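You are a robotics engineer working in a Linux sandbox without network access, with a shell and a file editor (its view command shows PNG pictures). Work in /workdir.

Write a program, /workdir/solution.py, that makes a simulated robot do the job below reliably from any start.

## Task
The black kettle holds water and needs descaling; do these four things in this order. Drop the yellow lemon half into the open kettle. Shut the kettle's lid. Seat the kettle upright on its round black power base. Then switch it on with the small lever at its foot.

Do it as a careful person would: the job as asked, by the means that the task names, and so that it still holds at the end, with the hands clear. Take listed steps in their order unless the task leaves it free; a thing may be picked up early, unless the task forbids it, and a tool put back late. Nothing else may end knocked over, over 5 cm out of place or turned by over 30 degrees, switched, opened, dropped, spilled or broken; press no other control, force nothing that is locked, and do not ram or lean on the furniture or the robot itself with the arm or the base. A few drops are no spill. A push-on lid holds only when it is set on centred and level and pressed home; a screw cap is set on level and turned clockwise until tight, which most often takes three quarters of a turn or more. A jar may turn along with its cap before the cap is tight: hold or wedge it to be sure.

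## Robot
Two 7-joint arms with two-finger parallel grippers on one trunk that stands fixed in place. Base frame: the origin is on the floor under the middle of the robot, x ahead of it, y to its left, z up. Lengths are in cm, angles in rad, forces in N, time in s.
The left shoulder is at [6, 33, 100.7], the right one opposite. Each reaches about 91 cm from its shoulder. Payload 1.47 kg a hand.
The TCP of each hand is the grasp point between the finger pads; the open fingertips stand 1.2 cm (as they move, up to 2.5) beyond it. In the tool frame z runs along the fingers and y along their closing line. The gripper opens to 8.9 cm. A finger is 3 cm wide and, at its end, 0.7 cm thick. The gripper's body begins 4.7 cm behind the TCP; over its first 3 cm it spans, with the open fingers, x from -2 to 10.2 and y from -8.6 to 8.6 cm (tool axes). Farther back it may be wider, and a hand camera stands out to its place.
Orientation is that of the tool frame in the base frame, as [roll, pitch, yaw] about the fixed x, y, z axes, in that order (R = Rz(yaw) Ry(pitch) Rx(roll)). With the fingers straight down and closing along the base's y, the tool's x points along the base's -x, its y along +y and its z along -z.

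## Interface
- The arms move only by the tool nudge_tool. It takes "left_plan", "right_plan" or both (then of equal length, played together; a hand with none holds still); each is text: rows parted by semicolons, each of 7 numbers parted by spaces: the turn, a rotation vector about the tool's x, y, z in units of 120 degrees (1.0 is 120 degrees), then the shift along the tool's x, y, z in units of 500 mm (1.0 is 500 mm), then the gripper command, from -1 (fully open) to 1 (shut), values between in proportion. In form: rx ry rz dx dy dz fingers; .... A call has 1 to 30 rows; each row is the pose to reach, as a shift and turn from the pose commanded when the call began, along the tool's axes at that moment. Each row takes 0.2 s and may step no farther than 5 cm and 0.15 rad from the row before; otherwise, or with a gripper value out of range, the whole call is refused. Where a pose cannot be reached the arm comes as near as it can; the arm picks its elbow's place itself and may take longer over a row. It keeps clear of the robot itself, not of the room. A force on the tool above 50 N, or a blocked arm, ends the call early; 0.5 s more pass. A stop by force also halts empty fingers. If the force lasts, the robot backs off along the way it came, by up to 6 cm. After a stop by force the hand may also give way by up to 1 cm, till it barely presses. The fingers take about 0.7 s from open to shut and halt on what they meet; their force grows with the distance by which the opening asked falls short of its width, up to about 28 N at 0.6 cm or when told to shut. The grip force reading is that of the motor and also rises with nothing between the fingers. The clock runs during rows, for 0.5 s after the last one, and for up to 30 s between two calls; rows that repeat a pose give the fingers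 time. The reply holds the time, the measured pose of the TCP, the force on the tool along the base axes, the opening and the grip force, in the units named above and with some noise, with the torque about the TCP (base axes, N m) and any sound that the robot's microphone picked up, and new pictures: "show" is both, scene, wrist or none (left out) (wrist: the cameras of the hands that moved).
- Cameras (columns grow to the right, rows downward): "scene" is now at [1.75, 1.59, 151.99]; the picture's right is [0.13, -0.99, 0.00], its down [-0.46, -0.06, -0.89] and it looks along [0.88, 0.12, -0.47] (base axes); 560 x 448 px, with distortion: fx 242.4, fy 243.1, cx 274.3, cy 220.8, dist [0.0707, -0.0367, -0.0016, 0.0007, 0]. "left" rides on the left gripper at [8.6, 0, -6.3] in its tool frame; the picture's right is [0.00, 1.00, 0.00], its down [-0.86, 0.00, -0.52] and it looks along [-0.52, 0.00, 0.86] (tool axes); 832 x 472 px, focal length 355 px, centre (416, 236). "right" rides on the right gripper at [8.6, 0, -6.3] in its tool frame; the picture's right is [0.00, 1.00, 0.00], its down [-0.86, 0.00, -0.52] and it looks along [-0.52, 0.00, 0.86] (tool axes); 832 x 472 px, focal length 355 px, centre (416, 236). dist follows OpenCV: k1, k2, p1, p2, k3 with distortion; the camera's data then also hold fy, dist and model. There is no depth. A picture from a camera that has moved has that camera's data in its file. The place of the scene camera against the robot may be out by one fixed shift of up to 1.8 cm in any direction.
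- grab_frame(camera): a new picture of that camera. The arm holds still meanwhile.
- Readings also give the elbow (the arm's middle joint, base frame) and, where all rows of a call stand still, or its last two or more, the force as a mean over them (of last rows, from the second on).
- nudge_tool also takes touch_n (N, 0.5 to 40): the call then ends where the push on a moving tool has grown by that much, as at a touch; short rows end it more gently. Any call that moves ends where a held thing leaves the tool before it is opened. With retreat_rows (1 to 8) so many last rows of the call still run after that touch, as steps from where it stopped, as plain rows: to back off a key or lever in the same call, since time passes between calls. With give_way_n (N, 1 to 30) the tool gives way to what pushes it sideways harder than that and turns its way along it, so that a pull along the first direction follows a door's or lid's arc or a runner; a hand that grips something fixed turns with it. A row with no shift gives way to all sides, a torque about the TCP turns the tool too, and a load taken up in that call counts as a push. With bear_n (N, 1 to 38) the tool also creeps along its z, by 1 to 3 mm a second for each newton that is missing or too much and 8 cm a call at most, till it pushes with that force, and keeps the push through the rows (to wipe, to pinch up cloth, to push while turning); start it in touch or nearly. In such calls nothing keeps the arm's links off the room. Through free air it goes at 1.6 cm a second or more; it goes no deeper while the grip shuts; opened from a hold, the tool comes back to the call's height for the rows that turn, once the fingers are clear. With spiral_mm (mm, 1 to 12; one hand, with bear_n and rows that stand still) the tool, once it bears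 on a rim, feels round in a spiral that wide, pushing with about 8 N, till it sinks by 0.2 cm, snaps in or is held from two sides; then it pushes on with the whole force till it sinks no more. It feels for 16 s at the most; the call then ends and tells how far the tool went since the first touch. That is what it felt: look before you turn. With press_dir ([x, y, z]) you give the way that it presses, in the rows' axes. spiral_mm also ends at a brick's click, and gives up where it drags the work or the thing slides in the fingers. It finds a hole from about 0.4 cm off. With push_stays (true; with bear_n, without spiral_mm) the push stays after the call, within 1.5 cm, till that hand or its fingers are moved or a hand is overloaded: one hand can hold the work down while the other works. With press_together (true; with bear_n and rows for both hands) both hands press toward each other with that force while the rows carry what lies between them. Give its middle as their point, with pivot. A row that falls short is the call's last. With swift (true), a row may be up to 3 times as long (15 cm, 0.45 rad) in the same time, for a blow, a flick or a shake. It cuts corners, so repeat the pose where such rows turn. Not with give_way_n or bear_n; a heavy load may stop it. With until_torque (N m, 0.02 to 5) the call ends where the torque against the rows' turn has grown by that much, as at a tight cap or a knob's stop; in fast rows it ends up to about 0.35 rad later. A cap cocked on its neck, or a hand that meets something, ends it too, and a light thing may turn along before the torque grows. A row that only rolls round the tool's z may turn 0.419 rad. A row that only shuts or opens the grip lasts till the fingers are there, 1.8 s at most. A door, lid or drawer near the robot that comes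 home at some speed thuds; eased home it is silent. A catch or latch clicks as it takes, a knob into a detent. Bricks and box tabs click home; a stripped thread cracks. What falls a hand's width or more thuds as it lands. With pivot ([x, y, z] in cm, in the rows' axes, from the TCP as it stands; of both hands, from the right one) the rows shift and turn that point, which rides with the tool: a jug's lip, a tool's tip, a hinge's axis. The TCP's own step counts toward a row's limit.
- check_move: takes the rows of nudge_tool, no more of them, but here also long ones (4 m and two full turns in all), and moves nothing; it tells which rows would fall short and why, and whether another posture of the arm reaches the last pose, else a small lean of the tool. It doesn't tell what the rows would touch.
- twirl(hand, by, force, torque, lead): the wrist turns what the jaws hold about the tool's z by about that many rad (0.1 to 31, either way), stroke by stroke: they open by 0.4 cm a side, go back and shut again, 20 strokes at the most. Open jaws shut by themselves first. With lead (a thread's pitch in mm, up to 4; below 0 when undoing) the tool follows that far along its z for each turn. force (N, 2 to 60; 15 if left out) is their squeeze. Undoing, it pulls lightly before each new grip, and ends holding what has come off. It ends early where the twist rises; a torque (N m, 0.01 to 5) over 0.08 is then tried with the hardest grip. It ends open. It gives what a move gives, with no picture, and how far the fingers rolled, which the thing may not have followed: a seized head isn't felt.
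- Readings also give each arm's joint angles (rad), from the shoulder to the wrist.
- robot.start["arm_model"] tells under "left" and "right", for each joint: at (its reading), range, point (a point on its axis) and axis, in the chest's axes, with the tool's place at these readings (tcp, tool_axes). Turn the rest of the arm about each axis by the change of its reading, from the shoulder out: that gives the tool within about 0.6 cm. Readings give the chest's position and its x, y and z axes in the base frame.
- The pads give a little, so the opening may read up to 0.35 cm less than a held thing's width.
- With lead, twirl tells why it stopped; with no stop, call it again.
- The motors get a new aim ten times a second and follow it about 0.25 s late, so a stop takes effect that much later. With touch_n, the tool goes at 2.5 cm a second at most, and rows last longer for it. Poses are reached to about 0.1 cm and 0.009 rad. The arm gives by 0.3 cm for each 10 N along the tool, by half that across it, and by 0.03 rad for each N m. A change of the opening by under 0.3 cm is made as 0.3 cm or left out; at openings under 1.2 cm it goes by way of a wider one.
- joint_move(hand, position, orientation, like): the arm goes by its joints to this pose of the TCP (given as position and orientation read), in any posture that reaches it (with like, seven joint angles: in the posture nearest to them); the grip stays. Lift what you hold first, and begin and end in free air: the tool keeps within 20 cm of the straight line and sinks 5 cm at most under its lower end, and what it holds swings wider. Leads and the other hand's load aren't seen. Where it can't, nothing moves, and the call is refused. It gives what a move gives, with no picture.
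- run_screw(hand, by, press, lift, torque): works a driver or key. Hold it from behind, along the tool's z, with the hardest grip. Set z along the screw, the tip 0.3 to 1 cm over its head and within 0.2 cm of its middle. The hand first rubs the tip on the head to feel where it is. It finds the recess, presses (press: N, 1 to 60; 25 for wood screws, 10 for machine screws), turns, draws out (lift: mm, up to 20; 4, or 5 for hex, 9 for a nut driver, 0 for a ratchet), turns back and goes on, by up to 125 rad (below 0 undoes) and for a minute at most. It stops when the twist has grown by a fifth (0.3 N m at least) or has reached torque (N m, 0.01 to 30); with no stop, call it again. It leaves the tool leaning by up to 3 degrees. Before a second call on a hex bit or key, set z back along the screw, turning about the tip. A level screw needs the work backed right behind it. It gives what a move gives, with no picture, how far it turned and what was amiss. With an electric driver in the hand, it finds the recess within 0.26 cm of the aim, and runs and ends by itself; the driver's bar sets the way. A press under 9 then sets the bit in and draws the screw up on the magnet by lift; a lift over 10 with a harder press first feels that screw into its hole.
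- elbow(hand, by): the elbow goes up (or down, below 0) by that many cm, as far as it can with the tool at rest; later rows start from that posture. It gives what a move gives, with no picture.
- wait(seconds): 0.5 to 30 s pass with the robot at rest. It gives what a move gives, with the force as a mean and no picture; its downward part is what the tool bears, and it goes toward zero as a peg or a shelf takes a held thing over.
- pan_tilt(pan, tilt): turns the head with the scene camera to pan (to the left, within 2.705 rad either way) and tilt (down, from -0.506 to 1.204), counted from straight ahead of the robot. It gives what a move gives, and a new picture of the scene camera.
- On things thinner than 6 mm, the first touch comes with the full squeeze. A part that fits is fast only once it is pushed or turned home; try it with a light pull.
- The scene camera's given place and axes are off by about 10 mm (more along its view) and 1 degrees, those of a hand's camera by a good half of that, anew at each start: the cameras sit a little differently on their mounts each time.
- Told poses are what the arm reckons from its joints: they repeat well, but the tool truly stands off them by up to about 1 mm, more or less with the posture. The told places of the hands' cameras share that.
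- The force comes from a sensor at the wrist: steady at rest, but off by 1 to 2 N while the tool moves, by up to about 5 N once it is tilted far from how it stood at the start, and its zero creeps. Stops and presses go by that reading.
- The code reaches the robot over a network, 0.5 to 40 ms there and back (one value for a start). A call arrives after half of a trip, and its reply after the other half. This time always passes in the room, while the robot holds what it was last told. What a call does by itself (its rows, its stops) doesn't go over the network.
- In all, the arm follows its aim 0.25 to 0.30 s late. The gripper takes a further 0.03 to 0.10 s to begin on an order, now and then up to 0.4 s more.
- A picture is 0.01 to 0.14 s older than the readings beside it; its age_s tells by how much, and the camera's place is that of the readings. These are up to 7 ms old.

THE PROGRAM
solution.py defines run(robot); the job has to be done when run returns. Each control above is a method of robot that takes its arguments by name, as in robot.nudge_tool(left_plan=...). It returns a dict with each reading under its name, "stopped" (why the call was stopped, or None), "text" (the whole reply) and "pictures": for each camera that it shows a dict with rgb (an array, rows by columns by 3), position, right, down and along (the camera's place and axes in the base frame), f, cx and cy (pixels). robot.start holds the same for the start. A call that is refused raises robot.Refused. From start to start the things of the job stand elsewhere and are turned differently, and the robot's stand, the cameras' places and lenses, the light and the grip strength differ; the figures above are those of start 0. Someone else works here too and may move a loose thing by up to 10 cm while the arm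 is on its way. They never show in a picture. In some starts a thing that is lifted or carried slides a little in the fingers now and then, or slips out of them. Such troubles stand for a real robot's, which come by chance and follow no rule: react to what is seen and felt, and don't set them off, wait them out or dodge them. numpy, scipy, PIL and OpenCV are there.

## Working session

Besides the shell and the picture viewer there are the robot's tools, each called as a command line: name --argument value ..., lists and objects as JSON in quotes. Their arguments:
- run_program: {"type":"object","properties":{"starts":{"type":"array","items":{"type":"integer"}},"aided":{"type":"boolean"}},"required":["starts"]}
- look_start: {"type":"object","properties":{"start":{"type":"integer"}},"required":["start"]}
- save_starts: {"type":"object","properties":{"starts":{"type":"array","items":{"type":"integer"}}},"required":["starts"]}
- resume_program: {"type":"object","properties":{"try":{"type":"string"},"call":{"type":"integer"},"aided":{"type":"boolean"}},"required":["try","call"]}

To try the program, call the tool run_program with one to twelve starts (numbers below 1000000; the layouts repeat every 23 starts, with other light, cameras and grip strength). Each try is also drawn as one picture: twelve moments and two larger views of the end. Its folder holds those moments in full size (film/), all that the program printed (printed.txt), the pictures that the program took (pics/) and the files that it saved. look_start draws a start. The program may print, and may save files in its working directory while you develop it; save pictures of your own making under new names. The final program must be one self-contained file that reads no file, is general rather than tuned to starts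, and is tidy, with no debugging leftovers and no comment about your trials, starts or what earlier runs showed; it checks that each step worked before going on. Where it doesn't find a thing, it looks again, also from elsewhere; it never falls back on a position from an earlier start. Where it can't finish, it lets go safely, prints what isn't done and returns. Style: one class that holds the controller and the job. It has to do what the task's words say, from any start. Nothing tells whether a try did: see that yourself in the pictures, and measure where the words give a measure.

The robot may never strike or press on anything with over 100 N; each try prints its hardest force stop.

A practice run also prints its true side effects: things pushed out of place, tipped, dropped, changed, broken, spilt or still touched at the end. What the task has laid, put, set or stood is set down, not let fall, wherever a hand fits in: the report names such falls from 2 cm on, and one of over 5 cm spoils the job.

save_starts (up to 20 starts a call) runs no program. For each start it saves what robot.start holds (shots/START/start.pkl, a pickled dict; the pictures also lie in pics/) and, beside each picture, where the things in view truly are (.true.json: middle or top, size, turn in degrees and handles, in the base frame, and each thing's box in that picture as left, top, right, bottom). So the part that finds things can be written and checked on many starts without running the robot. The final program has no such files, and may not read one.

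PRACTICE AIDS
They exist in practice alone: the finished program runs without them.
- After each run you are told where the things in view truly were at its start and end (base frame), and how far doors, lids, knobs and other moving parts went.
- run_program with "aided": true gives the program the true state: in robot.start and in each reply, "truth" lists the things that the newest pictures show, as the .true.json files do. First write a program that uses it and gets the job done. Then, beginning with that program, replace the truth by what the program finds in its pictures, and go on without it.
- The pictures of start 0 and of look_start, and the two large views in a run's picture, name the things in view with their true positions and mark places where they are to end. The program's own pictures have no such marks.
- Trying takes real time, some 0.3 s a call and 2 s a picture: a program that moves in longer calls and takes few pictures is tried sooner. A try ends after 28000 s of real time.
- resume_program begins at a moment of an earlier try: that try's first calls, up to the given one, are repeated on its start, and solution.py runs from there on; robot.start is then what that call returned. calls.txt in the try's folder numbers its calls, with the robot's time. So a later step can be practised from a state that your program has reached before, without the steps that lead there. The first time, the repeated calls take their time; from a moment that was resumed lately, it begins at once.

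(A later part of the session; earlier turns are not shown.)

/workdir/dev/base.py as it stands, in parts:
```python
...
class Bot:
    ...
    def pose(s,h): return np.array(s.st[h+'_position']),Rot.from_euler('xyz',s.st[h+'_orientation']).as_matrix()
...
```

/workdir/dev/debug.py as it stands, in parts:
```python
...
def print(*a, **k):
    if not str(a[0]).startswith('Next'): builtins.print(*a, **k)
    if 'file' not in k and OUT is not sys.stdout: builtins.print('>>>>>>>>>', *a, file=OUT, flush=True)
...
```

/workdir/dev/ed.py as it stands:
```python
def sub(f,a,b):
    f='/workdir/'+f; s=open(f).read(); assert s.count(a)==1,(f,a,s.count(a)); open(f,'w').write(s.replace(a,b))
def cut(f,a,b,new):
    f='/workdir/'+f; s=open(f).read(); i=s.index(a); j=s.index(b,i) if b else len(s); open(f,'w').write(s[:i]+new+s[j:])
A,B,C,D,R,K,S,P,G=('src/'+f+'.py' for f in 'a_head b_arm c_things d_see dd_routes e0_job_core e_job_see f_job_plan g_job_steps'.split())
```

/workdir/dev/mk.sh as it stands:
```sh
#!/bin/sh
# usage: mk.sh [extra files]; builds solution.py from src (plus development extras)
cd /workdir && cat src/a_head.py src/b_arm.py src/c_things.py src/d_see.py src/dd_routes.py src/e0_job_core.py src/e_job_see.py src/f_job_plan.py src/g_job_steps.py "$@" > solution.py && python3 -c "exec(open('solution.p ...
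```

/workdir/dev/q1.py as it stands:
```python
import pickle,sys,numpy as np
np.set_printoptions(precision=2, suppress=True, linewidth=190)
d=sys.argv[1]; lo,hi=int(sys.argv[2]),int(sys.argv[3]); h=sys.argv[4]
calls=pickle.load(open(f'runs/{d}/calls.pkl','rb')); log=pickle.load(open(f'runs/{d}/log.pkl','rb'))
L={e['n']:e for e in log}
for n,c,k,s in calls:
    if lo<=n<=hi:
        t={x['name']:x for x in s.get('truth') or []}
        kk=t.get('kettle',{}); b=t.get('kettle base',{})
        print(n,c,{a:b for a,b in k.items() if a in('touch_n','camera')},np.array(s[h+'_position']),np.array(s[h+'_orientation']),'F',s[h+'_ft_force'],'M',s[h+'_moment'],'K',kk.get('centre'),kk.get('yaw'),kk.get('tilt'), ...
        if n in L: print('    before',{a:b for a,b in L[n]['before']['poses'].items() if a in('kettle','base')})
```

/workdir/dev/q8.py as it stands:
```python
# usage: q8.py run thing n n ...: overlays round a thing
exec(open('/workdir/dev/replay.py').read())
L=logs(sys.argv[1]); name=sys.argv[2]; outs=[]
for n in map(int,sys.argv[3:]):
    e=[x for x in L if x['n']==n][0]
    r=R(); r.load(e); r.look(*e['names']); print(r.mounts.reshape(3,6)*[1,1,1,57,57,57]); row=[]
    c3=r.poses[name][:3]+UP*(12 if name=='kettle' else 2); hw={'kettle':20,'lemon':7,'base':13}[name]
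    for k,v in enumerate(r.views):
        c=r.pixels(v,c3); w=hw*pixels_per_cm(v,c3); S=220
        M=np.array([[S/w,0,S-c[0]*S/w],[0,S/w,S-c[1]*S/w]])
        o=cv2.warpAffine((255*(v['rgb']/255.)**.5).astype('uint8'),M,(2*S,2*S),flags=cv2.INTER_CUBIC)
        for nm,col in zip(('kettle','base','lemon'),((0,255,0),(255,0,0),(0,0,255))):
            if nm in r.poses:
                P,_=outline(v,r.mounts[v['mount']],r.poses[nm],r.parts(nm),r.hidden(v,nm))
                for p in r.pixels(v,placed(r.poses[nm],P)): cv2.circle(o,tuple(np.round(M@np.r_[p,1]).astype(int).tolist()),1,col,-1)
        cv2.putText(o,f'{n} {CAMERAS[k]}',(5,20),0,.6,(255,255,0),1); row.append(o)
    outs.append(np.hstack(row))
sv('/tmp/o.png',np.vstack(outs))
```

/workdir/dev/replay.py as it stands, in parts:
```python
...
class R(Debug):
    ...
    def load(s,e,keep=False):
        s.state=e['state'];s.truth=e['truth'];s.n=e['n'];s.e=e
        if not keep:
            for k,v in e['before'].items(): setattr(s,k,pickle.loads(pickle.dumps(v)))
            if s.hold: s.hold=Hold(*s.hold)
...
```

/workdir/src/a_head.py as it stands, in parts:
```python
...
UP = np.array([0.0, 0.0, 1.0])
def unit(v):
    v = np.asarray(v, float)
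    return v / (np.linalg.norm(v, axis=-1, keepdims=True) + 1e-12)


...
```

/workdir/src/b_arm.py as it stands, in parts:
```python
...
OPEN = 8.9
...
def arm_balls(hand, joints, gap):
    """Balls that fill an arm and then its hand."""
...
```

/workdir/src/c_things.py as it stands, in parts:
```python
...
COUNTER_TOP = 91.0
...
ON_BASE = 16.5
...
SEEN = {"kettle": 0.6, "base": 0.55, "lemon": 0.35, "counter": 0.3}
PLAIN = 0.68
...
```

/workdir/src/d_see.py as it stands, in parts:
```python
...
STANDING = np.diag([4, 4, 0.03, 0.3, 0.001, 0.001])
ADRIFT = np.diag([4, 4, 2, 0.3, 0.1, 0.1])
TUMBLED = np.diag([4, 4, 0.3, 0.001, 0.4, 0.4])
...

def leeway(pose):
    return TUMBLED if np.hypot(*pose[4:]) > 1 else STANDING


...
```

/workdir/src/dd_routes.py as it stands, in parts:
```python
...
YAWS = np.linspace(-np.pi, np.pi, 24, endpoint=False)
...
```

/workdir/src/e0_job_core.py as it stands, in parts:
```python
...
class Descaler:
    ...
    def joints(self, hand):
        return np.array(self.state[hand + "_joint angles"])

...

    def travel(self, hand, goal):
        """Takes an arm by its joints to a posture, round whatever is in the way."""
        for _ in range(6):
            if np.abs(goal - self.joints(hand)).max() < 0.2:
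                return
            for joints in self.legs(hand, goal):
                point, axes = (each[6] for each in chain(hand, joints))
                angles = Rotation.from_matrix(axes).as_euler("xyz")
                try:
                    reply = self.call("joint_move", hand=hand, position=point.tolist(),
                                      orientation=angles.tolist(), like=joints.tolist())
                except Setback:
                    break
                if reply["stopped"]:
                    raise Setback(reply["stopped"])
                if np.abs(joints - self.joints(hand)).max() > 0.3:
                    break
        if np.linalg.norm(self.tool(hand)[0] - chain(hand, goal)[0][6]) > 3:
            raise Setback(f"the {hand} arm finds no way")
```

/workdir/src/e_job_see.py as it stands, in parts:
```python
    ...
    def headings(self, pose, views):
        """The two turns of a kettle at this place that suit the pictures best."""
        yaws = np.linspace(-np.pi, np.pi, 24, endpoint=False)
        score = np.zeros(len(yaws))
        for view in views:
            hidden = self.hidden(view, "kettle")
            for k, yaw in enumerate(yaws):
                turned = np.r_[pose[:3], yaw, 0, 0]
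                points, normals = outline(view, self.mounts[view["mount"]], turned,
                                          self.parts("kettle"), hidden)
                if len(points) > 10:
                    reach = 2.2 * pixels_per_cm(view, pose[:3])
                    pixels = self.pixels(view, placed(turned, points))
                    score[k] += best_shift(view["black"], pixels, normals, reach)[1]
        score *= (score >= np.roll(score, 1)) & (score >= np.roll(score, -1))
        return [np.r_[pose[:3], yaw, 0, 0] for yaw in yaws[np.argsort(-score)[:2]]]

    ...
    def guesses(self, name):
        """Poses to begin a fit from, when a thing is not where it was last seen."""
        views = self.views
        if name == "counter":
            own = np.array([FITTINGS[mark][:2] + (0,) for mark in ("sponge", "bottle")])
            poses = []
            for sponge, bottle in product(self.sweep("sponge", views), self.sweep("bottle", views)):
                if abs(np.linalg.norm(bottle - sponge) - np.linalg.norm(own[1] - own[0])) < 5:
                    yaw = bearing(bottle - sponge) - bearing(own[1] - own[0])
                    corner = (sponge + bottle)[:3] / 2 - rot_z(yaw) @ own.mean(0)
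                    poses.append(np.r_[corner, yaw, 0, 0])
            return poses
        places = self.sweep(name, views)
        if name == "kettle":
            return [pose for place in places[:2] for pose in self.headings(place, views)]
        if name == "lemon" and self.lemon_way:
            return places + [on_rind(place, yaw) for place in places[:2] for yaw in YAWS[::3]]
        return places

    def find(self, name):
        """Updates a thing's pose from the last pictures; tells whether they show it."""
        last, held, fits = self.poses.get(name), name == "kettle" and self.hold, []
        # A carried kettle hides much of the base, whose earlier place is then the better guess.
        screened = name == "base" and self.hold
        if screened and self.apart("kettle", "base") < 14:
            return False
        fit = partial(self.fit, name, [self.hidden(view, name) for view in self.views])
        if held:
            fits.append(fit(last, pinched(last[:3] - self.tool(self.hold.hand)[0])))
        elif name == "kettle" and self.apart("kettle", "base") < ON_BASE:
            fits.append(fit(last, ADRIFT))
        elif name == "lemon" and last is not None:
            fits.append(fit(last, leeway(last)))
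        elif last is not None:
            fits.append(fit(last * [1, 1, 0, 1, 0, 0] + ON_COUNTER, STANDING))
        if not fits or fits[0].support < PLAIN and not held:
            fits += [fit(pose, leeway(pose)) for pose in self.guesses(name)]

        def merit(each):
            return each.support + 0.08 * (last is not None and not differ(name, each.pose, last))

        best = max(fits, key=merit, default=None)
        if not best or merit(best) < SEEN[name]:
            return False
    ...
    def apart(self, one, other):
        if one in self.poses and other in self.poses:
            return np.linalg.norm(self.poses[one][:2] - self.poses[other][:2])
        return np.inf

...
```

```bash
cd /workdir && cat > /tmp/e.py <<'EOF'
exec(open('/workdir/dev/ed.py').read())
sub(K,'''    def travel(self, hand, goal):
        """Takes an arm by its joints to a posture, round whatever is in the way."""
        for _ in range(6):
            if np.abs(goal - self.joints(hand)).max() < 0.2:
                return
''','''    def astray(self, hand, joints):
        """How far any part of an arm is from where a posture would put it."""
        there, here = (arm_balls(hand, each, OPEN) for each in (joints, self.joints(hand)))
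        return np.linalg.norm(there - here, axis=1).max()

    def travel(self, hand, goal):
        """Takes an arm by its joints to a posture, round whatever is in the way."""
        for attempt in range(6):
            if self.astray(hand, goal) < 4 + attempt:
                return
''')
sub(K,"if np.abs(joints - self.joints(hand)).max() > 0.3:","if self.astray(hand, joints) > 6:")
EOF
python3 /tmp/e.py
cat > dev/q21.py <<'EOF'
exec(open('/workdir/dev/lib.py').read())
import glob
out=[]
for d in sorted(glob.glob('runs/019_*')+glob.glob('runs/026_*')):
    for n,c,k,s in pickle.load(open(f'{d}/calls.pkl','rb')):
        if c=='joint_move':
            h=k['hand']; a,b=np.array(k['like']),np.array(s[h+'_joint angles'])
            out.append((np.abs(a-b).max(),np.linalg.norm(arm_balls(h,a,OPEN)-arm_balls(h,b,OPEN),axis=1).max()))
out=np.array(out); print(len(out),np.percentile(out,[50,90,99,100],axis=0)); print(out[out[:,0]>.2].round(2).T)
EOF
python3 dev/q21.py; cat dev/lib.py; grep -n "" runs/026_start47/trace.txt | sed -n 18,60p | cut -c1-170
```

```text
1441 [[ 0.03  0.25]
 [ 0.09  0.71]
 [ 0.36  2.15]
 [ 1.04 23.82]]
[[ 0.28  0.41  0.2   0.41  0.2   0.41  0.41  0.21  0.4   0.4   0.2   0.38  0.33  0.27  0.25  0.44  1.04  0.25  0.51  0.53  0.52  0.46  0.4   0.29  0.2   0.23  0.26
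   0.26  0.26  0.26  0.26  0.26  0.24  0.24  0.25  0.25  0.25  0.25  0.26  0.25  0.27  0.27  0.27  0.27  0.27  0.27  0.23  0.49  0.21]
 [ 0.17  0.2   0.19  0.12  0.15  0.19  0.18  0.08  0.12  0.23  0.13 23.82  0.34  0.29  0.17  6.44 19.95  5.56 10.7  10.9  10.57  6.73  0.3   0.44  0.15  0.11  0.44
   0.38  0.43  0.41  0.37  0.38  0.52  0.46  0.49  0.52  0.52  0.52  0.41  0.41  0.24  0.18  0.18  0.18  0.18  0.18  0.32 21.6   0.37]]
for f in ('a_head','b_arm','c_things','d_see','dd_routes'): exec(open(f'/workdir/src/{f}.py').read())
import time,pickle,json,glob,sys
np.set_printoptions(precision=2,suppress=True,linewidth=170)
def sv(f,im): cv2.imwrite(f,im[...,::-1])
def robot_mask(view,mount,st):
    m=np.zeros(view['rgb'].shape[:2],np.float32)
    a=np.linspace(0,6.283,12)[:,None]
    for h in HANDS:
        for b in arm_balls(h,np.array(st[h+'_joint angles']),st[h+'_finger_gap']):
            d=b[:3]-view['position']
            if d@view['axes'][:,2]<b[3]+1: continue
            u=unit(np.cross(d,view['axes'][:,1]));v=unit(np.cross(d,u))
            paint(m,project(view,mount,b[:3]+(b[3]*1.1+.4)*(np.cos(a)*u+np.sin(a)*v)))
    return m
def truth_poses(T):
    P={}
    k=T['kettle'];y=math.radians(k['yaw']);l=T['kettle lid'];y=math.atan2(l['axis'][0],-l['axis'][1])+np.pi if abs(wrap(math.atan2(l['axis'][0],-l['axis'][1])-y))>1 else math.atan2(l['axis'][0],-l['axis'][1])
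    y0=math.radians(k['yaw']);y=y0+wrap(y-y0)*.5 if abs(wrap(y-y0))<.03 else y0
    P['kettle']=np.array([k['centre'][0]-3.17*math.cos(y),k['centre'][1]-3.17*math.sin(y),k['foot_top_z'][0],y,0,0])
    if 'kettle base' in T: b=T['kettle base'];P['base']=np.array([*(b.get('top') or b['centre'])[:2],91,0,0,0])
    if 'lemon half' in T: b=T['lemon half'];P['lemon']=np.array([*b['centre'][:2],b['foot_top_z'][0],0,0,0])
    return P
18: 57    62 == approach lid_route right 0.4 [0.58 0.32 0.5  0.95 0.43 0.29]
19: 63    74 look  K87(-0.0 0.0 z-0.0 y-0 t0.0/0) B86(0.0 -0.1)
20: 67    76 look  K87(-0.0 -0.0 z-0.0 y-0 t0.0/0) B89(0.0 0.1)
21: 68    81 heard: click
22: 76    88 look  K83(-0.0 0.0 z0.0 y0 t0.0/0) B85(0.0 -0.1)
23: 76    88 lid 0.10
24:>>>>>>>>> Next: seat the kettle on its base.
25: 76    88 == approach seat_route(None,) right 1.7 [0.98 1.   0.58 0.44 0.61 0.44]
26: 88   104 look  K79(-0.0 0.0 z0.0 y-0 t0.0/0) B85(0.0 0.0)
27: 92   106 look  K74(-0.1 -0.0 z0.0 y-0 t0.0/0) B84(0.0 0.1)
28: 94   112 grip 0.0 4.95 [0.2, -1.2, 0.1] [-0.99, 0.61, -0.12]
29: 99   116 look  K69(0.2 0.2 z0.0 y-0 t1.7/2) B83(0.0 0.1)
30:103   126 look  K69(-0.2 0.0 z-0.0 y1 t0.4/1) B81(-0.0 0.0)
31:103   126 #### fault [ 1.    1.    1.    1.    1.    1.   -0.38 -0.38 -0.38  1.    1.    1.    1.  ]
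32:104   131 STOP stopped in row 7 (right hand): the force on the tool changed by as much as was asked; the  [1.7, -1.0, 1.4] [-0.2, 0.7, -0.1]
33:107   131 look  K39MISS BMISS
34:111   132 look  K38MISS BMISS
35:114   132 look  K31MISS BMISS
36:117   132 look  K30MISS BMISS
37:120   132 look  K32MISS BMISS
38:123   132 look  K35MISS BMISS
39:>>>>>>>>> Setback: stopped in row 7 (right hand): the force on the tool changed by as much as was asked; the commanded pose now lies on the row's line, as far along as
40:141   155 look  K27/39MISS B77(0.0 -0.1)
41:151   168 look  K15/39MISS B76(-0.0 -0.1)
42:159   177 look  K24/43MISS B72(-0.1 -0.2)
43:167   187 look  K26/35MISS B78(-0.1 -0.1)
44:167   187 end cpu 36
```

```bash
cd /workdir && python3 dev/q1.py 026_start47 103 170 right | cut -c1-220 | grep -v "joint_move\|grab_frame {'camera': '\(scene\|left\)" ; python3 dev/q8.py 026_start47 kettle 111 141 159 >/dev/null; cat dev/regress.py
```

```text
103 grab_frame {'camera': 'right'} [ 59.92 -10.   107.  ] [-2.3  -0.9  -1.63] F [0.1, 0.7, -14.3] M [-1.31, 0.89, -0.09] K [65.2, -2.4, 104.9] -128.0 1 B [79.3, -13.0, 92.1]
    before {'kettle': array([66.79,  0.16, 95.08, -2.2 , -0.01,  0.01]), 'base': array([ 79.3 , -12.92,  90.99,  -0.2 ,   0.  ,   0.  ])}
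104 nudge_tool {'touch_n': np.float64(7.5)} [ 65.37 -16.   107.34] [-2.3 -0.9 -1.7] F [-0.2, 0.7, -0.1] M [-0.05, -0.03, -0.06] K [72.1, -10.4, 103.1] -123.0 0 B [79.3, -13.0, 92.2]
107 grab_frame {'camera': 'right'} [ 65.37 -16.   107.34] [-2.3 -0.9 -1.7] F [-0.2, 0.7, -0.1] M [-0.05, -0.03, -0.06] K [72.1, -10.4, 103.1] -123.0 0 B [79.3, -13.0, 92.1]
    before {'kettle': array([66.93,  0.13, 95.07, -2.21, -0.01,  0.  ]), 'base': array([ 79.25, -12.96,  91.  ,  -0.18,   0.  ,   0.  ])}
108 nudge_tool {'touch_n': np.float64(21.4)} [ 65.25 -15.85 107.13] [-2.29 -0.89 -1.7 ] F [-1.2, 3.4, 4.5] M [-0.19, 0.29, 0.08] K [71.4, -10.3, 103.1] -118.0 3 B [79.3, -13.0, 92.2]
111 grab_frame {'camera': 'right'} [ 65.25 -15.85 107.13] [-2.29 -0.89 -1.7 ] F [-1.2, 3.4, 4.5] M [-0.19, 0.29, 0.08] K [71.4, -10.3, 103.1] -118.0 3 B [79.3, -13.0, 92.2]
    before {'kettle': array([72.97, -6.06, 95.35, -2.28,  0.  , -0.  ]), 'base': array([ 79.25, -12.96,  91.  ,  -0.18,   0.  ,   0.  ])}
114 grab_frame {'camera': 'right'} [ 65.25 -15.85 107.13] [-2.29 -0.89 -1.7 ] F [-1.2, 3.4, 4.5] M [-0.19, 0.29, 0.08] K [71.4, -10.3, 103.1] -118.0 3 B [79.3, -13.0, 92.2]
    before {'kettle': array([72.97, -6.06, 95.35, -2.28,  0.  , -0.  ]), 'base': array([ 79.25, -12.96,  91.  ,  -0.18,   0.  ,   0.  ])}
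117 grab_frame {'camera': 'right'} [ 65.25 -15.85 107.13] [-2.29 -0.89 -1.7 ] F [-1.2, 3.4, 4.5] M [-0.19, 0.29, 0.08] K [71.4, -10.3, 103.1] -118.0 3 B [79.3, -13.0, 92.2]
    before {'kettle': array([72.97, -6.06, 95.35, -2.28,  0.  , -0.  ]), 'base': array([ 79.25, -12.96,  91.  ,  -0.18,   0.  ,   0.  ])}
120 grab_frame {'camera': 'right'} [ 65.25 -15.85 107.13] [-2.29 -0.89 -1.7 ] F [-1.2, 3.4, 4.5] M [-0.19, 0.29, 0.08] K [71.4, -10.3, 103.1] -118.0 3 B [79.3, -13.0, 92.2]
    before {'kettle': array([72.97, -6.06, 95.35, -2.28,  0.  , -0.  ]), 'base': array([ 79.25, -12.96,  91.  ,  -0.18,   0.  ,   0.  ])}
123 grab_frame {'camera': 'right'} [ 65.25 -15.85 107.13] [-2.29 -0.89 -1.7 ] F [-1.2, 3.4, 4.5] M [-0.19, 0.29, 0.08] K [71.4, -10.3, 103.1] -118.0 3 B [79.3, -13.0, 92.2]
    before {'kettle': array([72.97, -6.06, 95.35, -2.28,  0.  , -0.  ]), 'base': array([ 79.25, -12.96,  91.  ,  -0.18,   0.  ,   0.  ])}
124 nudge_tool {} [ 65.16 -15.8  107.09] [-2.29 -0.89 -1.71] F [-0.3, 0.7, -0.5] M [-0.06, -0.01, -0.08] K [71.8, -10.3, 103.1] -120.0 0 B [79.3, -13.0, 92.2]
125 nudge_tool {} [ 65.51 -16.36 106.69] [-2.21 -0.85 -1.76] F [-0.3, 0.9, -0.3] M [-0.07, -0.04, -0.08] K [71.8, -10.3, 103.1] -120.0 0 B [79.3, -13.0, 92.2]
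126 nudge_tool {} [ 65.31 -16.04 106.94] [-2.21 -0.86 -1.76] F [-0.7, 0.0, -4.8] M [-0.07, 0.12, -0.09] K [71.8, -10.2, 103.1] -120.0 1 B [79.3, -13.0, 92.2]
127 nudge_tool {} [ 60.35 -11.7  109.98] [-2.21 -0.85 -1.76] F [0.1, 0.7, 0.1] M [-0.03, -0.01, -0.09] K [67.5, -6.7, 102.4] -88.0 11 B [79.3, -13.0, 92.2]
128 nudge_tool {} [ 56.84  -8.86 118.64] [-2.21 -0.85 -1.76] F [0.1, 0.7, -0.1] M [-0.06, -0.01, -0.1] K [67.5, -6.7, 102.4] -88.0 12 B [79.3, -13.0, 92.2]
137 nudge_tool {} [ 43.57 -36.96 129.9 ] [-3.   -1.5   0.72] F [0.0, 0.6, 0.0] M [0.0, -0.02, -0.06] K [67.5, -6.7, 102.4] -88.0 11 B None
138 pan_tilt {} [ 43.57 -36.96 129.9 ] [-3.   -1.5   0.72] F [-0.1, 0.5, 0.0] M [-0.01, -0.02, -0.06] K [67.5, -6.7, 102.4] -88.0 11 B None
141 grab_frame {'camera': 'right'} [ 43.57 -36.96 129.9 ] [-3.   -1.5   0.72] F [-0.1, 0.5, 0.0] M [-0.01, -0.02, -0.06] K [67.5, -6.7, 102.4] -88.0 11 B [79.3, -13.0, 92.7]
    before {'kettle': array([72.97, -6.06, 95.35, -2.28,  0.  , -0.  ]), 'base': array([ 79.25, -12.96,  91.  ,  -0.18,   0.  ,   0.  ])}
148 pan_tilt {} [ 50.78 -17.24 139.12] [-3.14 -1.03  0.61] F [0.0, 0.6, -0.2] M [-0.04, -0.04, -0.07] K [67.4, -6.7, 102.4] -89.0 11 B [79.3, -13.0, 92.7]
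151 grab_frame {'camera': 'right'} [ 50.78 -17.24 139.12] [-3.14 -1.03  0.61] F [0.0, 0.6, -0.2] M [-0.04, -0.04, -0.07] K [67.4, -6.7, 102.4] -89.0 11 B [79.3, -13.0, 92.7]
    before {'kettle': array([72.97, -6.06, 95.35, -2.28,  0.  , -0.  ]), 'base': array([ 79.33, -13.09,  91.  ,  -0.18,  -0.  ,   0.  ])}
156 pan_tilt {} [ 48.24 -42.38 130.35] [ 2.97 -0.96  0.46] F [-0.1, 0.6, -0.2] M [-0.05, -0.04, -0.08] K [67.4, -6.6, 102.4] -89.0 11 B [79.4, -13.0, 92.7]
159 grab_frame {'camera': 'right'} [ 48.24 -42.38 130.35] [ 2.97 -0.96  0.46] F [-0.1, 0.6, -0.2] M [-0.05, -0.04, -0.08] K [67.4, -6.6, 102.4] -89.0 11 B [79.4, -13.0, 92.7]
    before {'kettle': array([72.97, -6.06, 95.35, -2.28,  0.  , -0.  ]), 'base': array([ 79.26, -13.11,  91.  ,  -0.26,  -0.  ,   0.  ])}
164 pan_tilt {} [ 43.57 -36.91 129.92] [-3.   -1.5   0.72] F [0.1, 0.5, -0.4] M [0.04, -0.05, -0.03] K [67.4, -6.6, 102.4] -89.0 11 B [79.4, -13.0, 92.7]
167 grab_frame {'camera': 'right'} [ 43.57 -36.91 129.92] [-3.   -1.5   0.72] F [0.1, 0.5, -0.4] M [0.04, -0.05, -0.03] K [67.4, -6.6, 102.4] -89.0 11 B [79.4, -13.0, 92.7]
    before {'kettle': array([72.97, -6.06, 95.35, -2.28,  0.  , -0.  ]), 'base': array([ 79.29, -13.17,  91.  ,  -0.26,   0.  ,   0.  ])}
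# chain replay of logged looks; usage: regress.py tag [patchfile] [runs...]
import os,sys; os.environ['OMP_NUM_THREADS']='1'
exec(open('/workdir/dev/replay.py').read())
cv2.setNumThreads(1)
tag=sys.argv[1]; rest=sys.argv[2:]
for f in [a for a in rest if a.endswith('.py')]: exec(open(f).read())
runs=[a for a in rest if not a.endswith('.py')] or sorted(os.path.basename(p) for p in glob.glob('/workdir/runs/019*')+glob.glob('/workdir/runs/015*'))
def one(run):
    L=logs(run); s=R(); rows=[]; lines=[]
    calls=pickle.load(open(f'/workdir/runs/{run}/calls.pkl','rb'))
    s.say=lambda *a: lines.append(f'{s.n} '+' '.join(map(str,a)))
    prev=None
    for e in L:
        b=e['before']
        s.load(e,keep=True); s.lid=b['lid']
        if 'lemon' not in b['poses']: s.poses.pop('lemon',None)
        if b['hold'] and not s.hold:
            h=b['hold'][0]
            g=[c for c in calls if prev['n']<c[0]<=e['n'] and c[3][h+'_finger_gap']<prev['state'][h+'_finger_gap']-1.4]
            st=s.state; s.state=g[0][3]; s.note_hold(h); s.state=st
        elif s.hold and not b['hold']:
            h=s.hold.hand
            g=[c for c in calls if prev['n']<c[0]<=e['n']]
            k=next((i for i,c in enumerate(g) if c[3][h+'_finger_gap']>prev['state'][h+'_finger_gap']+1),0)
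            st=s.state; s.state=g[max(k-1,0)][3]; s.follow_hand(); s.state=st; s.hold=None
        miss=s.look(*e['names']); s.log=[]
        near=min(np.linalg.norm(np.array(s.state[h+'_position'])-s.poses['lemon'][:3]) for h in HANDS) if 'lemon' in s.poses else 99
        row=dict(run=run,n=e['n'],held=bool(s.hold),names=e['names'],miss=miss,near=near,first=prev is None,apart=s.apart('kettle','base'))
        for n in ('kettle','base','lemon'):
            if n in s.poses and s.true(n) is not None:
                d=s.poses[n]-s.true(n); d[3]=wrap(d[3]); row[n]=d
        rows.append(row); prev=e
    return rows,lines
if __name__=='__main__':
    from multiprocessing import Pool
    t=time.time()
    with Pool(2) as p: out=p.map(one,runs,1)
    open(f'/tmp/reg_{tag}.txt','w').write('\n'.join(r+' '+l for r,(rows,lines) in zip(runs,out) for l in lines))
    rows=[r for rs,_ in out for r in rs]; pickle.dump(rows,open(f'/tmp/reg_{tag}.pkl','wb'))
    def stat(title,sel,n,k=slice(0,2)):
        v=[(np.linalg.norm(np.atleast_1d(r[n][k])),r['run'],r['n']) for r in rows if n in r and sel(r)]
        if not v: return
        a=np.array([x[0] for x in v]); w=sorted(v)[::-1][:4]
        builtins.print(f'{title:16s} n={len(a):3d} med {np.median(a):.2f} p90 {np.percentile(a,90):.2f} | '+' '.join(f'{x[0]:.2f}@{x[1][1:].replace("_start","/")}:{x[2]}' for x in w))
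    stat('lemon near',lambda r:r['near']<12,'lemon')
    stat('lemon gate',lambda r:12<=r['near']<24,'lemon')
    stat('kettle first',lambda r:r['first'],'kettle')
    stat('kettle approach',lambda r:not r['held'] and r['names']==('kettle',),'kettle')
    stat('kettle yaw',lambda r:not r['held'] and r['names']==('kettle',),'kettle',3)
    stat('kettle survey',lambda r:not r['held'] and 'base' in r['names'],'kettle')
    stat('kettle held',lambda r:r['held'],'kettle')
    stat('kettle hover',lambda r:r['held'] and r['apart']<3,'kettle')
    stat('base survey',lambda r:'base' in r['names'],'base')
    stat('base hover',lambda r:r['held'] and r['apart']<3,'base')
    for r in rows:
        if 'kettle' in r and 'base' in r: r['rel']=r['kettle']-r['base']
    stat('rel hover',lambda r:r['held'] and r['apart']<3,'rel')
    stat('rel seated',lambda r:not r['held'] and 'base' in r['names'] and r['apart']<3,'rel')
    builtins.print('missed',[(r['run'],r['n'],r['miss']) for r in rows if r['miss']],'time %.0f'%(time.time()-t))
```

View /tmp/o.png

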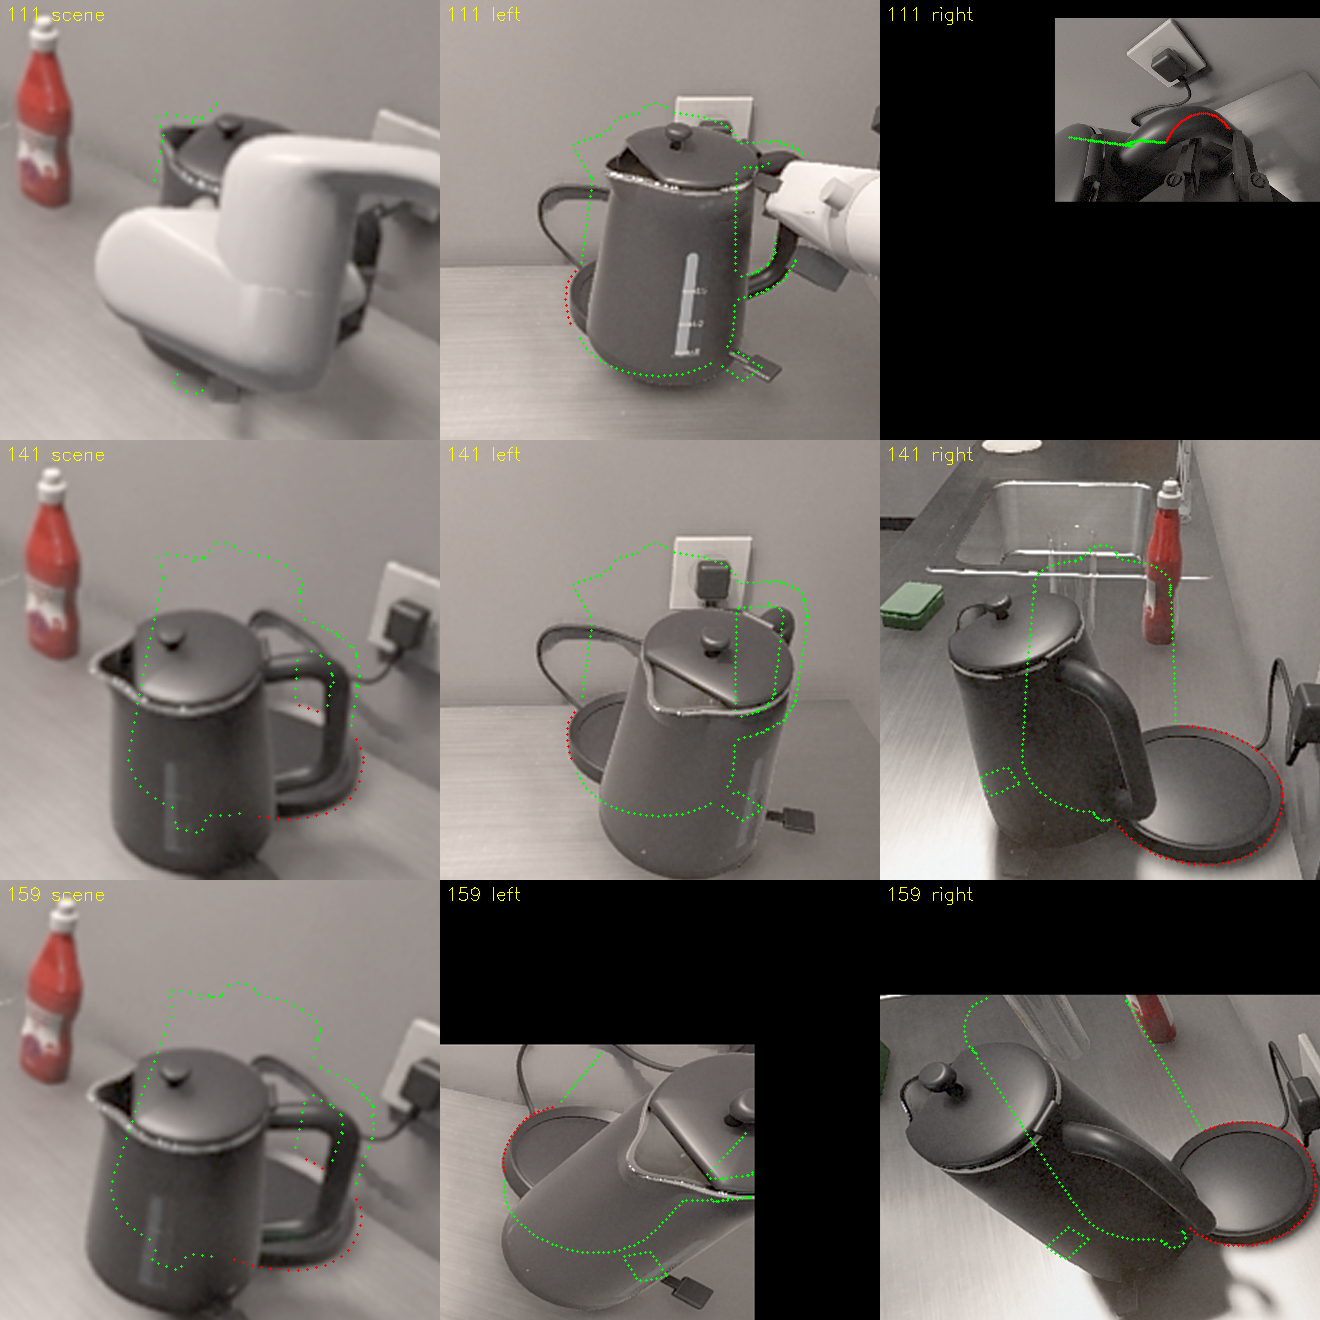

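```bash
cd /workdir && cat > /tmp/e.py <<'EOF'
exec(open('/workdir/dev/ed.py').read())
sub(D,'''def leeway(pose):
    return TUMBLED if np.hypot(*pose[4:]) > 1 else STANDING
''','''def propped(place, base):
    """The pose of a kettle that has come down on the rim of its base, or leans on it."""
    away = unit(place[:3] - base[:3])
    lean = 0.2 * (np.linalg.norm(place[:2] - base[:2]) > 11)
    return np.r_[place[:3] + 2 * UP - 10 * lean * away, 0, lean * np.cross(UP, away)[:2]]


def leeway(pose):
    if np.hypot(*pose[4:]) > 1:
        return TUMBLED
    return ADRIFT if pose[2] > COUNTER_TOP + 0.5 else STANDING
''')
sub(S,'''        yaws = np.linspace(-np.pi, np.pi, 24, endpoint=False)
        score = np.zeros(len(yaws))
        for view in views:
            hidden = self.hidden(view, "kettle")
            for k, yaw in enumerate(yaws):
                turned = np.r_[pose[:3], yaw, 0, 0]
''','''        poses = np.array([np.r_[pose[:3], yaw, pose[4:]] for yaw in YAWS])
        score = np.zeros(len(poses))
        for view in views:
            hidden = self.hidden(view, "kettle")
            for k, turned in enumerate(poses):
''')
sub(S,"return [np.r_[pose[:3], yaw, 0, 0] for yaw in yaws[np.argsort(-score)[:2]]]","return poses[np.argsort(-score)[:2]]")
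sub(S,'''            return [pose for place in places[:2] for pose in self.headings(place, views)]
''','''            places, base = places[:2], self.poses.get("base")
            places += [propped(place, base) for place in places
                       if base is not None and np.linalg.norm(place[:2] - base[:2]) < ON_BASE + 2]
            return [pose for place in places for pose in self.headings(place, views)]
''')
sub(S,"        if not fits or fits[0].support < PLAIN and not held:","        if not fits or fits[0].support < (SEEN[name] - 0.1 if held else PLAIN):")
EOF
python3 /tmp/e.py; python3 dev/q8.py 026_start47 kettle 107 111 141 151 159 167 | grep look
```

```text
107   131 look  K52MISS BMISS
111   132 look  K43/66(0.0 0.2 z0.1 y1 t2.1/3) BMISS
141   155 look  K30/77(1.5 -1.1 z0.3 y-0 t11.7/11) B83(0.0 -0.3)
151   168 look  K24/82(1.5 -1.3 z0.3 y1 t11.7/11) B84(-0.0 -0.3)
159   177 look  K22/78(1.7 -1.4 z-0.3 y0 t11.6/11) B80(-0.0 -0.6)
167   187 look  K26/77(1.8 -1.4 z0.0 y1 t11.7/11) B82(0.1 -0.5)
```

```bash
cd /workdir && cat > /tmp/e.py <<'EOF'
exec(open('/workdir/dev/ed.py').read())
sub(S,"(SEEN[name] - 0.1 if held else PLAIN)","(SEEN[name] if held else PLAIN)")
EOF
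python3 /tmp/e.py; python3 dev/q8.py 026_start47 kettle 107 111 | grep look; python3 dev/regress.py v4 2>&1 | tail -16
```

```text
107   131 look  K52/64(-0.8 0.7 z0.1 y4 t3.0/0) BMISS
111   132 look  K43/66(0.0 0.2 z0.1 y1 t2.1/3) BMISS
lemon near       n= 25 med 0.10 p90 0.24 | 0.56@19/28:87 0.28@19/33:71 0.25@15/0:22 0.21@15/10:72
lemon gate       n= 25 med 0.14 p90 0.26 | 0.49@19/28:83 0.27@19/29:21 0.26@15/5:20 0.25@19/24:18
kettle first     n= 24 med 0.25 p90 0.38 | 0.65@19/33:12 0.41@19/24:12 0.38@19/23:12 0.38@19/30:15
kettle approach  n=252 med 0.14 p90 0.40 | 1.09@15/10:210 1.01@15/10:206 0.96@15/10:306 0.96@15/10:310
kettle yaw       n=252 med 0.01 p90 0.01 | 0.03@19/33:248 0.02@19/30:103 0.02@15/5:212 0.02@19/33:244
kettle survey    n=142 med 0.20 p90 0.48 | 1.06@15/10:195 1.04@19/31:128 0.96@15/10:295 0.86@15/10:347
kettle held      n=133 med 0.26 p90 0.54 | 0.86@19/30:80 0.78@15/7:87 0.74@15/10:222 0.71@19/28:249
kettle hover     n= 44 med 0.32 p90 0.63 | 0.74@15/10:222 0.67@15/10:372 0.65@19/33:201 0.65@15/10:376
base survey      n=142 med 0.18 p90 0.35 | 0.55@19/33:12 0.53@15/5:14 0.48@19/27:15 0.46@19/24:12
base hover       n= 44 med 0.16 p90 0.34 | 1.46@19/34:230 1.46@19/34:214 0.54@19/27:107 0.35@15/0:105
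rel hover        n= 44 med 0.34 p90 0.63 | 1.70@19/34:230 1.56@19/34:214 0.74@19/33:201 0.67@19/49:157
rel seated       n= 47 med 0.27 p90 0.89 | 1.06@15/10:195 1.00@15/10:295 0.91@15/10:347 0.90@15/10:245
missed [('019_start32', 65, ['lemon']), ('019_start32', 75, ['lemon']), ('019_start32', 83, ['lemon']), ('019_start32', 91, ['lemon'])] time 247
```

```bash
cd /workdir && grep -n "LEMON_SPOT\|LEMON_GRIP\|propped\|astray" src/* | cut -c1-150 && grep -n "^19[0-9]\|^2[0-9][0-9]" runs/019_start34/trace.txt | cut -c1-150 | head -30; dev/mk.sh dev/debug.py
```

```text
src/d_see.py:147:def propped(place, base):
src/dd_routes.py:11:LEMON_GRIP = 3.7
src/dd_routes.py:14:LEMON_SPOT = np.array([-0.75, 0.0, 1.4])
src/dd_routes.py:49:    grasp = lemon + height[:, None] * UP - axes @ LEMON_SPOT
src/dd_routes.py:65:    lowest = placed(kettle, [-0.8, 0, 21.8]) - axes @ LEMON_SPOT
src/e0_job_core.py:59:            if self.asked[hand] == LEMON_GRIP and self.gap(hand) > LEMON_GRIP + 0.15:
src/e0_job_core.py:107:    def astray(self, hand, joints):
src/e0_job_core.py:115:            if self.astray(hand, goal) < 4 + attempt:
src/e0_job_core.py:127:                if self.astray(hand, joints) > 6:
src/e_job_see.py:143:            places += [propped(place, base) for place in places
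src/g_job_steps.py:47:        self.grip(take.hand, LEMON_GRIP)
46:195   244 look  K83(0.3 -0.2 z0.4 y1 t3.9/4) B84(0.0 0.2)
47:195   244 lid 0.01
49:195   244 == approach seat_route(np.float64(1.321709344146041),) right 4.0 [0.01 0.01 0.62 0.51 0.18 0.6 ]
50:203   257 look  K79(0.4 -0.2 z0.3 y1 t3.9/4) B46/45MISS
51:207   259 look  K76(0.4 -0.2 z0.3 y1 t4.1/4) B45/52(1.0 -1.4)
52:209   266 grip 0.0 4.73 [-1.7, 1.4, -5.5] [0.86, 1.08, -0.04]
53:214   270 look  K76(0.0 -0.1 z0.2 y0 t1.4/2) B55/70MISS
54:218   278 look  K72(-0.2 0.0 z0.1 y1 t0.3/1) B73MISS
55:222   280 look  K74(-0.2 0.1 z0.1 y1 t0.2/1) B73MISS
56:226   284 look  K71(-0.2 0.0 z0.2 y1 t0.3/1) B71MISS
57:230   289 look  K73(-0.2 -0.1 z0.1 y1 t0.6/1) B56/69MISS
58:232   294 STOP stopped in row 12 (right hand): the force on the tool changed by as much as was asked; the [-0.5, -0.3, 0.4] [-0.2, 2.9, -10.3]
59:247   311 look  K85(0.1 -0.3 z0.3 y-0 t3.1/3) B86(0.1 0.1)
60:247   311 lid 0.01
62:247   311 == approach seat_route(np.float64(-0.8750243119654034),) right 2.4 [0.36 0.   0.42 0.5  0.51 0.18]
63:255   323 look  K78(0.2 -0.3 z0.2 y0 t2.8/3) B79(-0.1 0.1)
64:259   325 look  K74(0.2 -0.4 z0.2 y-0 t3.0/3) B81(-0.1 0.1)
65:261   330 grip 0.0 4.75 [-1.2, 1.2, -4.5] [0.87, 0.94, -0.1]
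66:266   335 look  K76(-0.0 -0.2 z0.2 y0 t1.4/2) B56/59MISS
67:271   344 look  K69(-0.3 -0.0 z0.1 y0 t0.3/1) B27/34MISS
68:275   346 look  K76(-0.2 -0.1 z0.1 y1 t0.3/1) B30/16MISS
69:279   350 look  K75(-0.3 -0.0 z0.2 y1 t0.2/1) B27/31MISS
70:284   355 look  K72(-0.2 -0.0 z0.1 y0 t0.1/1) B56/54(2.1 -2.3)
71:286   361 STOP stopped in row 11 (right hand): the force on the tool changed by as much as was asked; the [-0.4, -0.4, 0.6] [-0.9, 3.9, -11.8]
1538 solution.py
```

```bash
cd /workdir && cat > /tmp/e.py <<'EOF'
exec(open('/workdir/dev/ed.py').read())
sub(S,'''        # A carried kettle hides much of the base, whose earlier place is then the better guess.
        screened = name == "base" and self.hold
        if screened and self.apart("kettle", "base") < 14:
            return False
''','''        apart = self.apart("kettle", "base")
        # The kettle can hide much of the base, whose earlier place is then the better guess.
        screened = name == "base" and (self.hold or apart < ON_BASE)
        if screened and self.hold and apart < 14:
            return False
''')
sub(S,'''        elif name == "kettle" and self.apart("kettle", "base") < ON_BASE:''','''        elif name == "kettle" and apart < ON_BASE:''')
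EOF
python3 /tmp/e.py; dev/mk.sh dev/debug.py
```

```text
1539 solution.py
```

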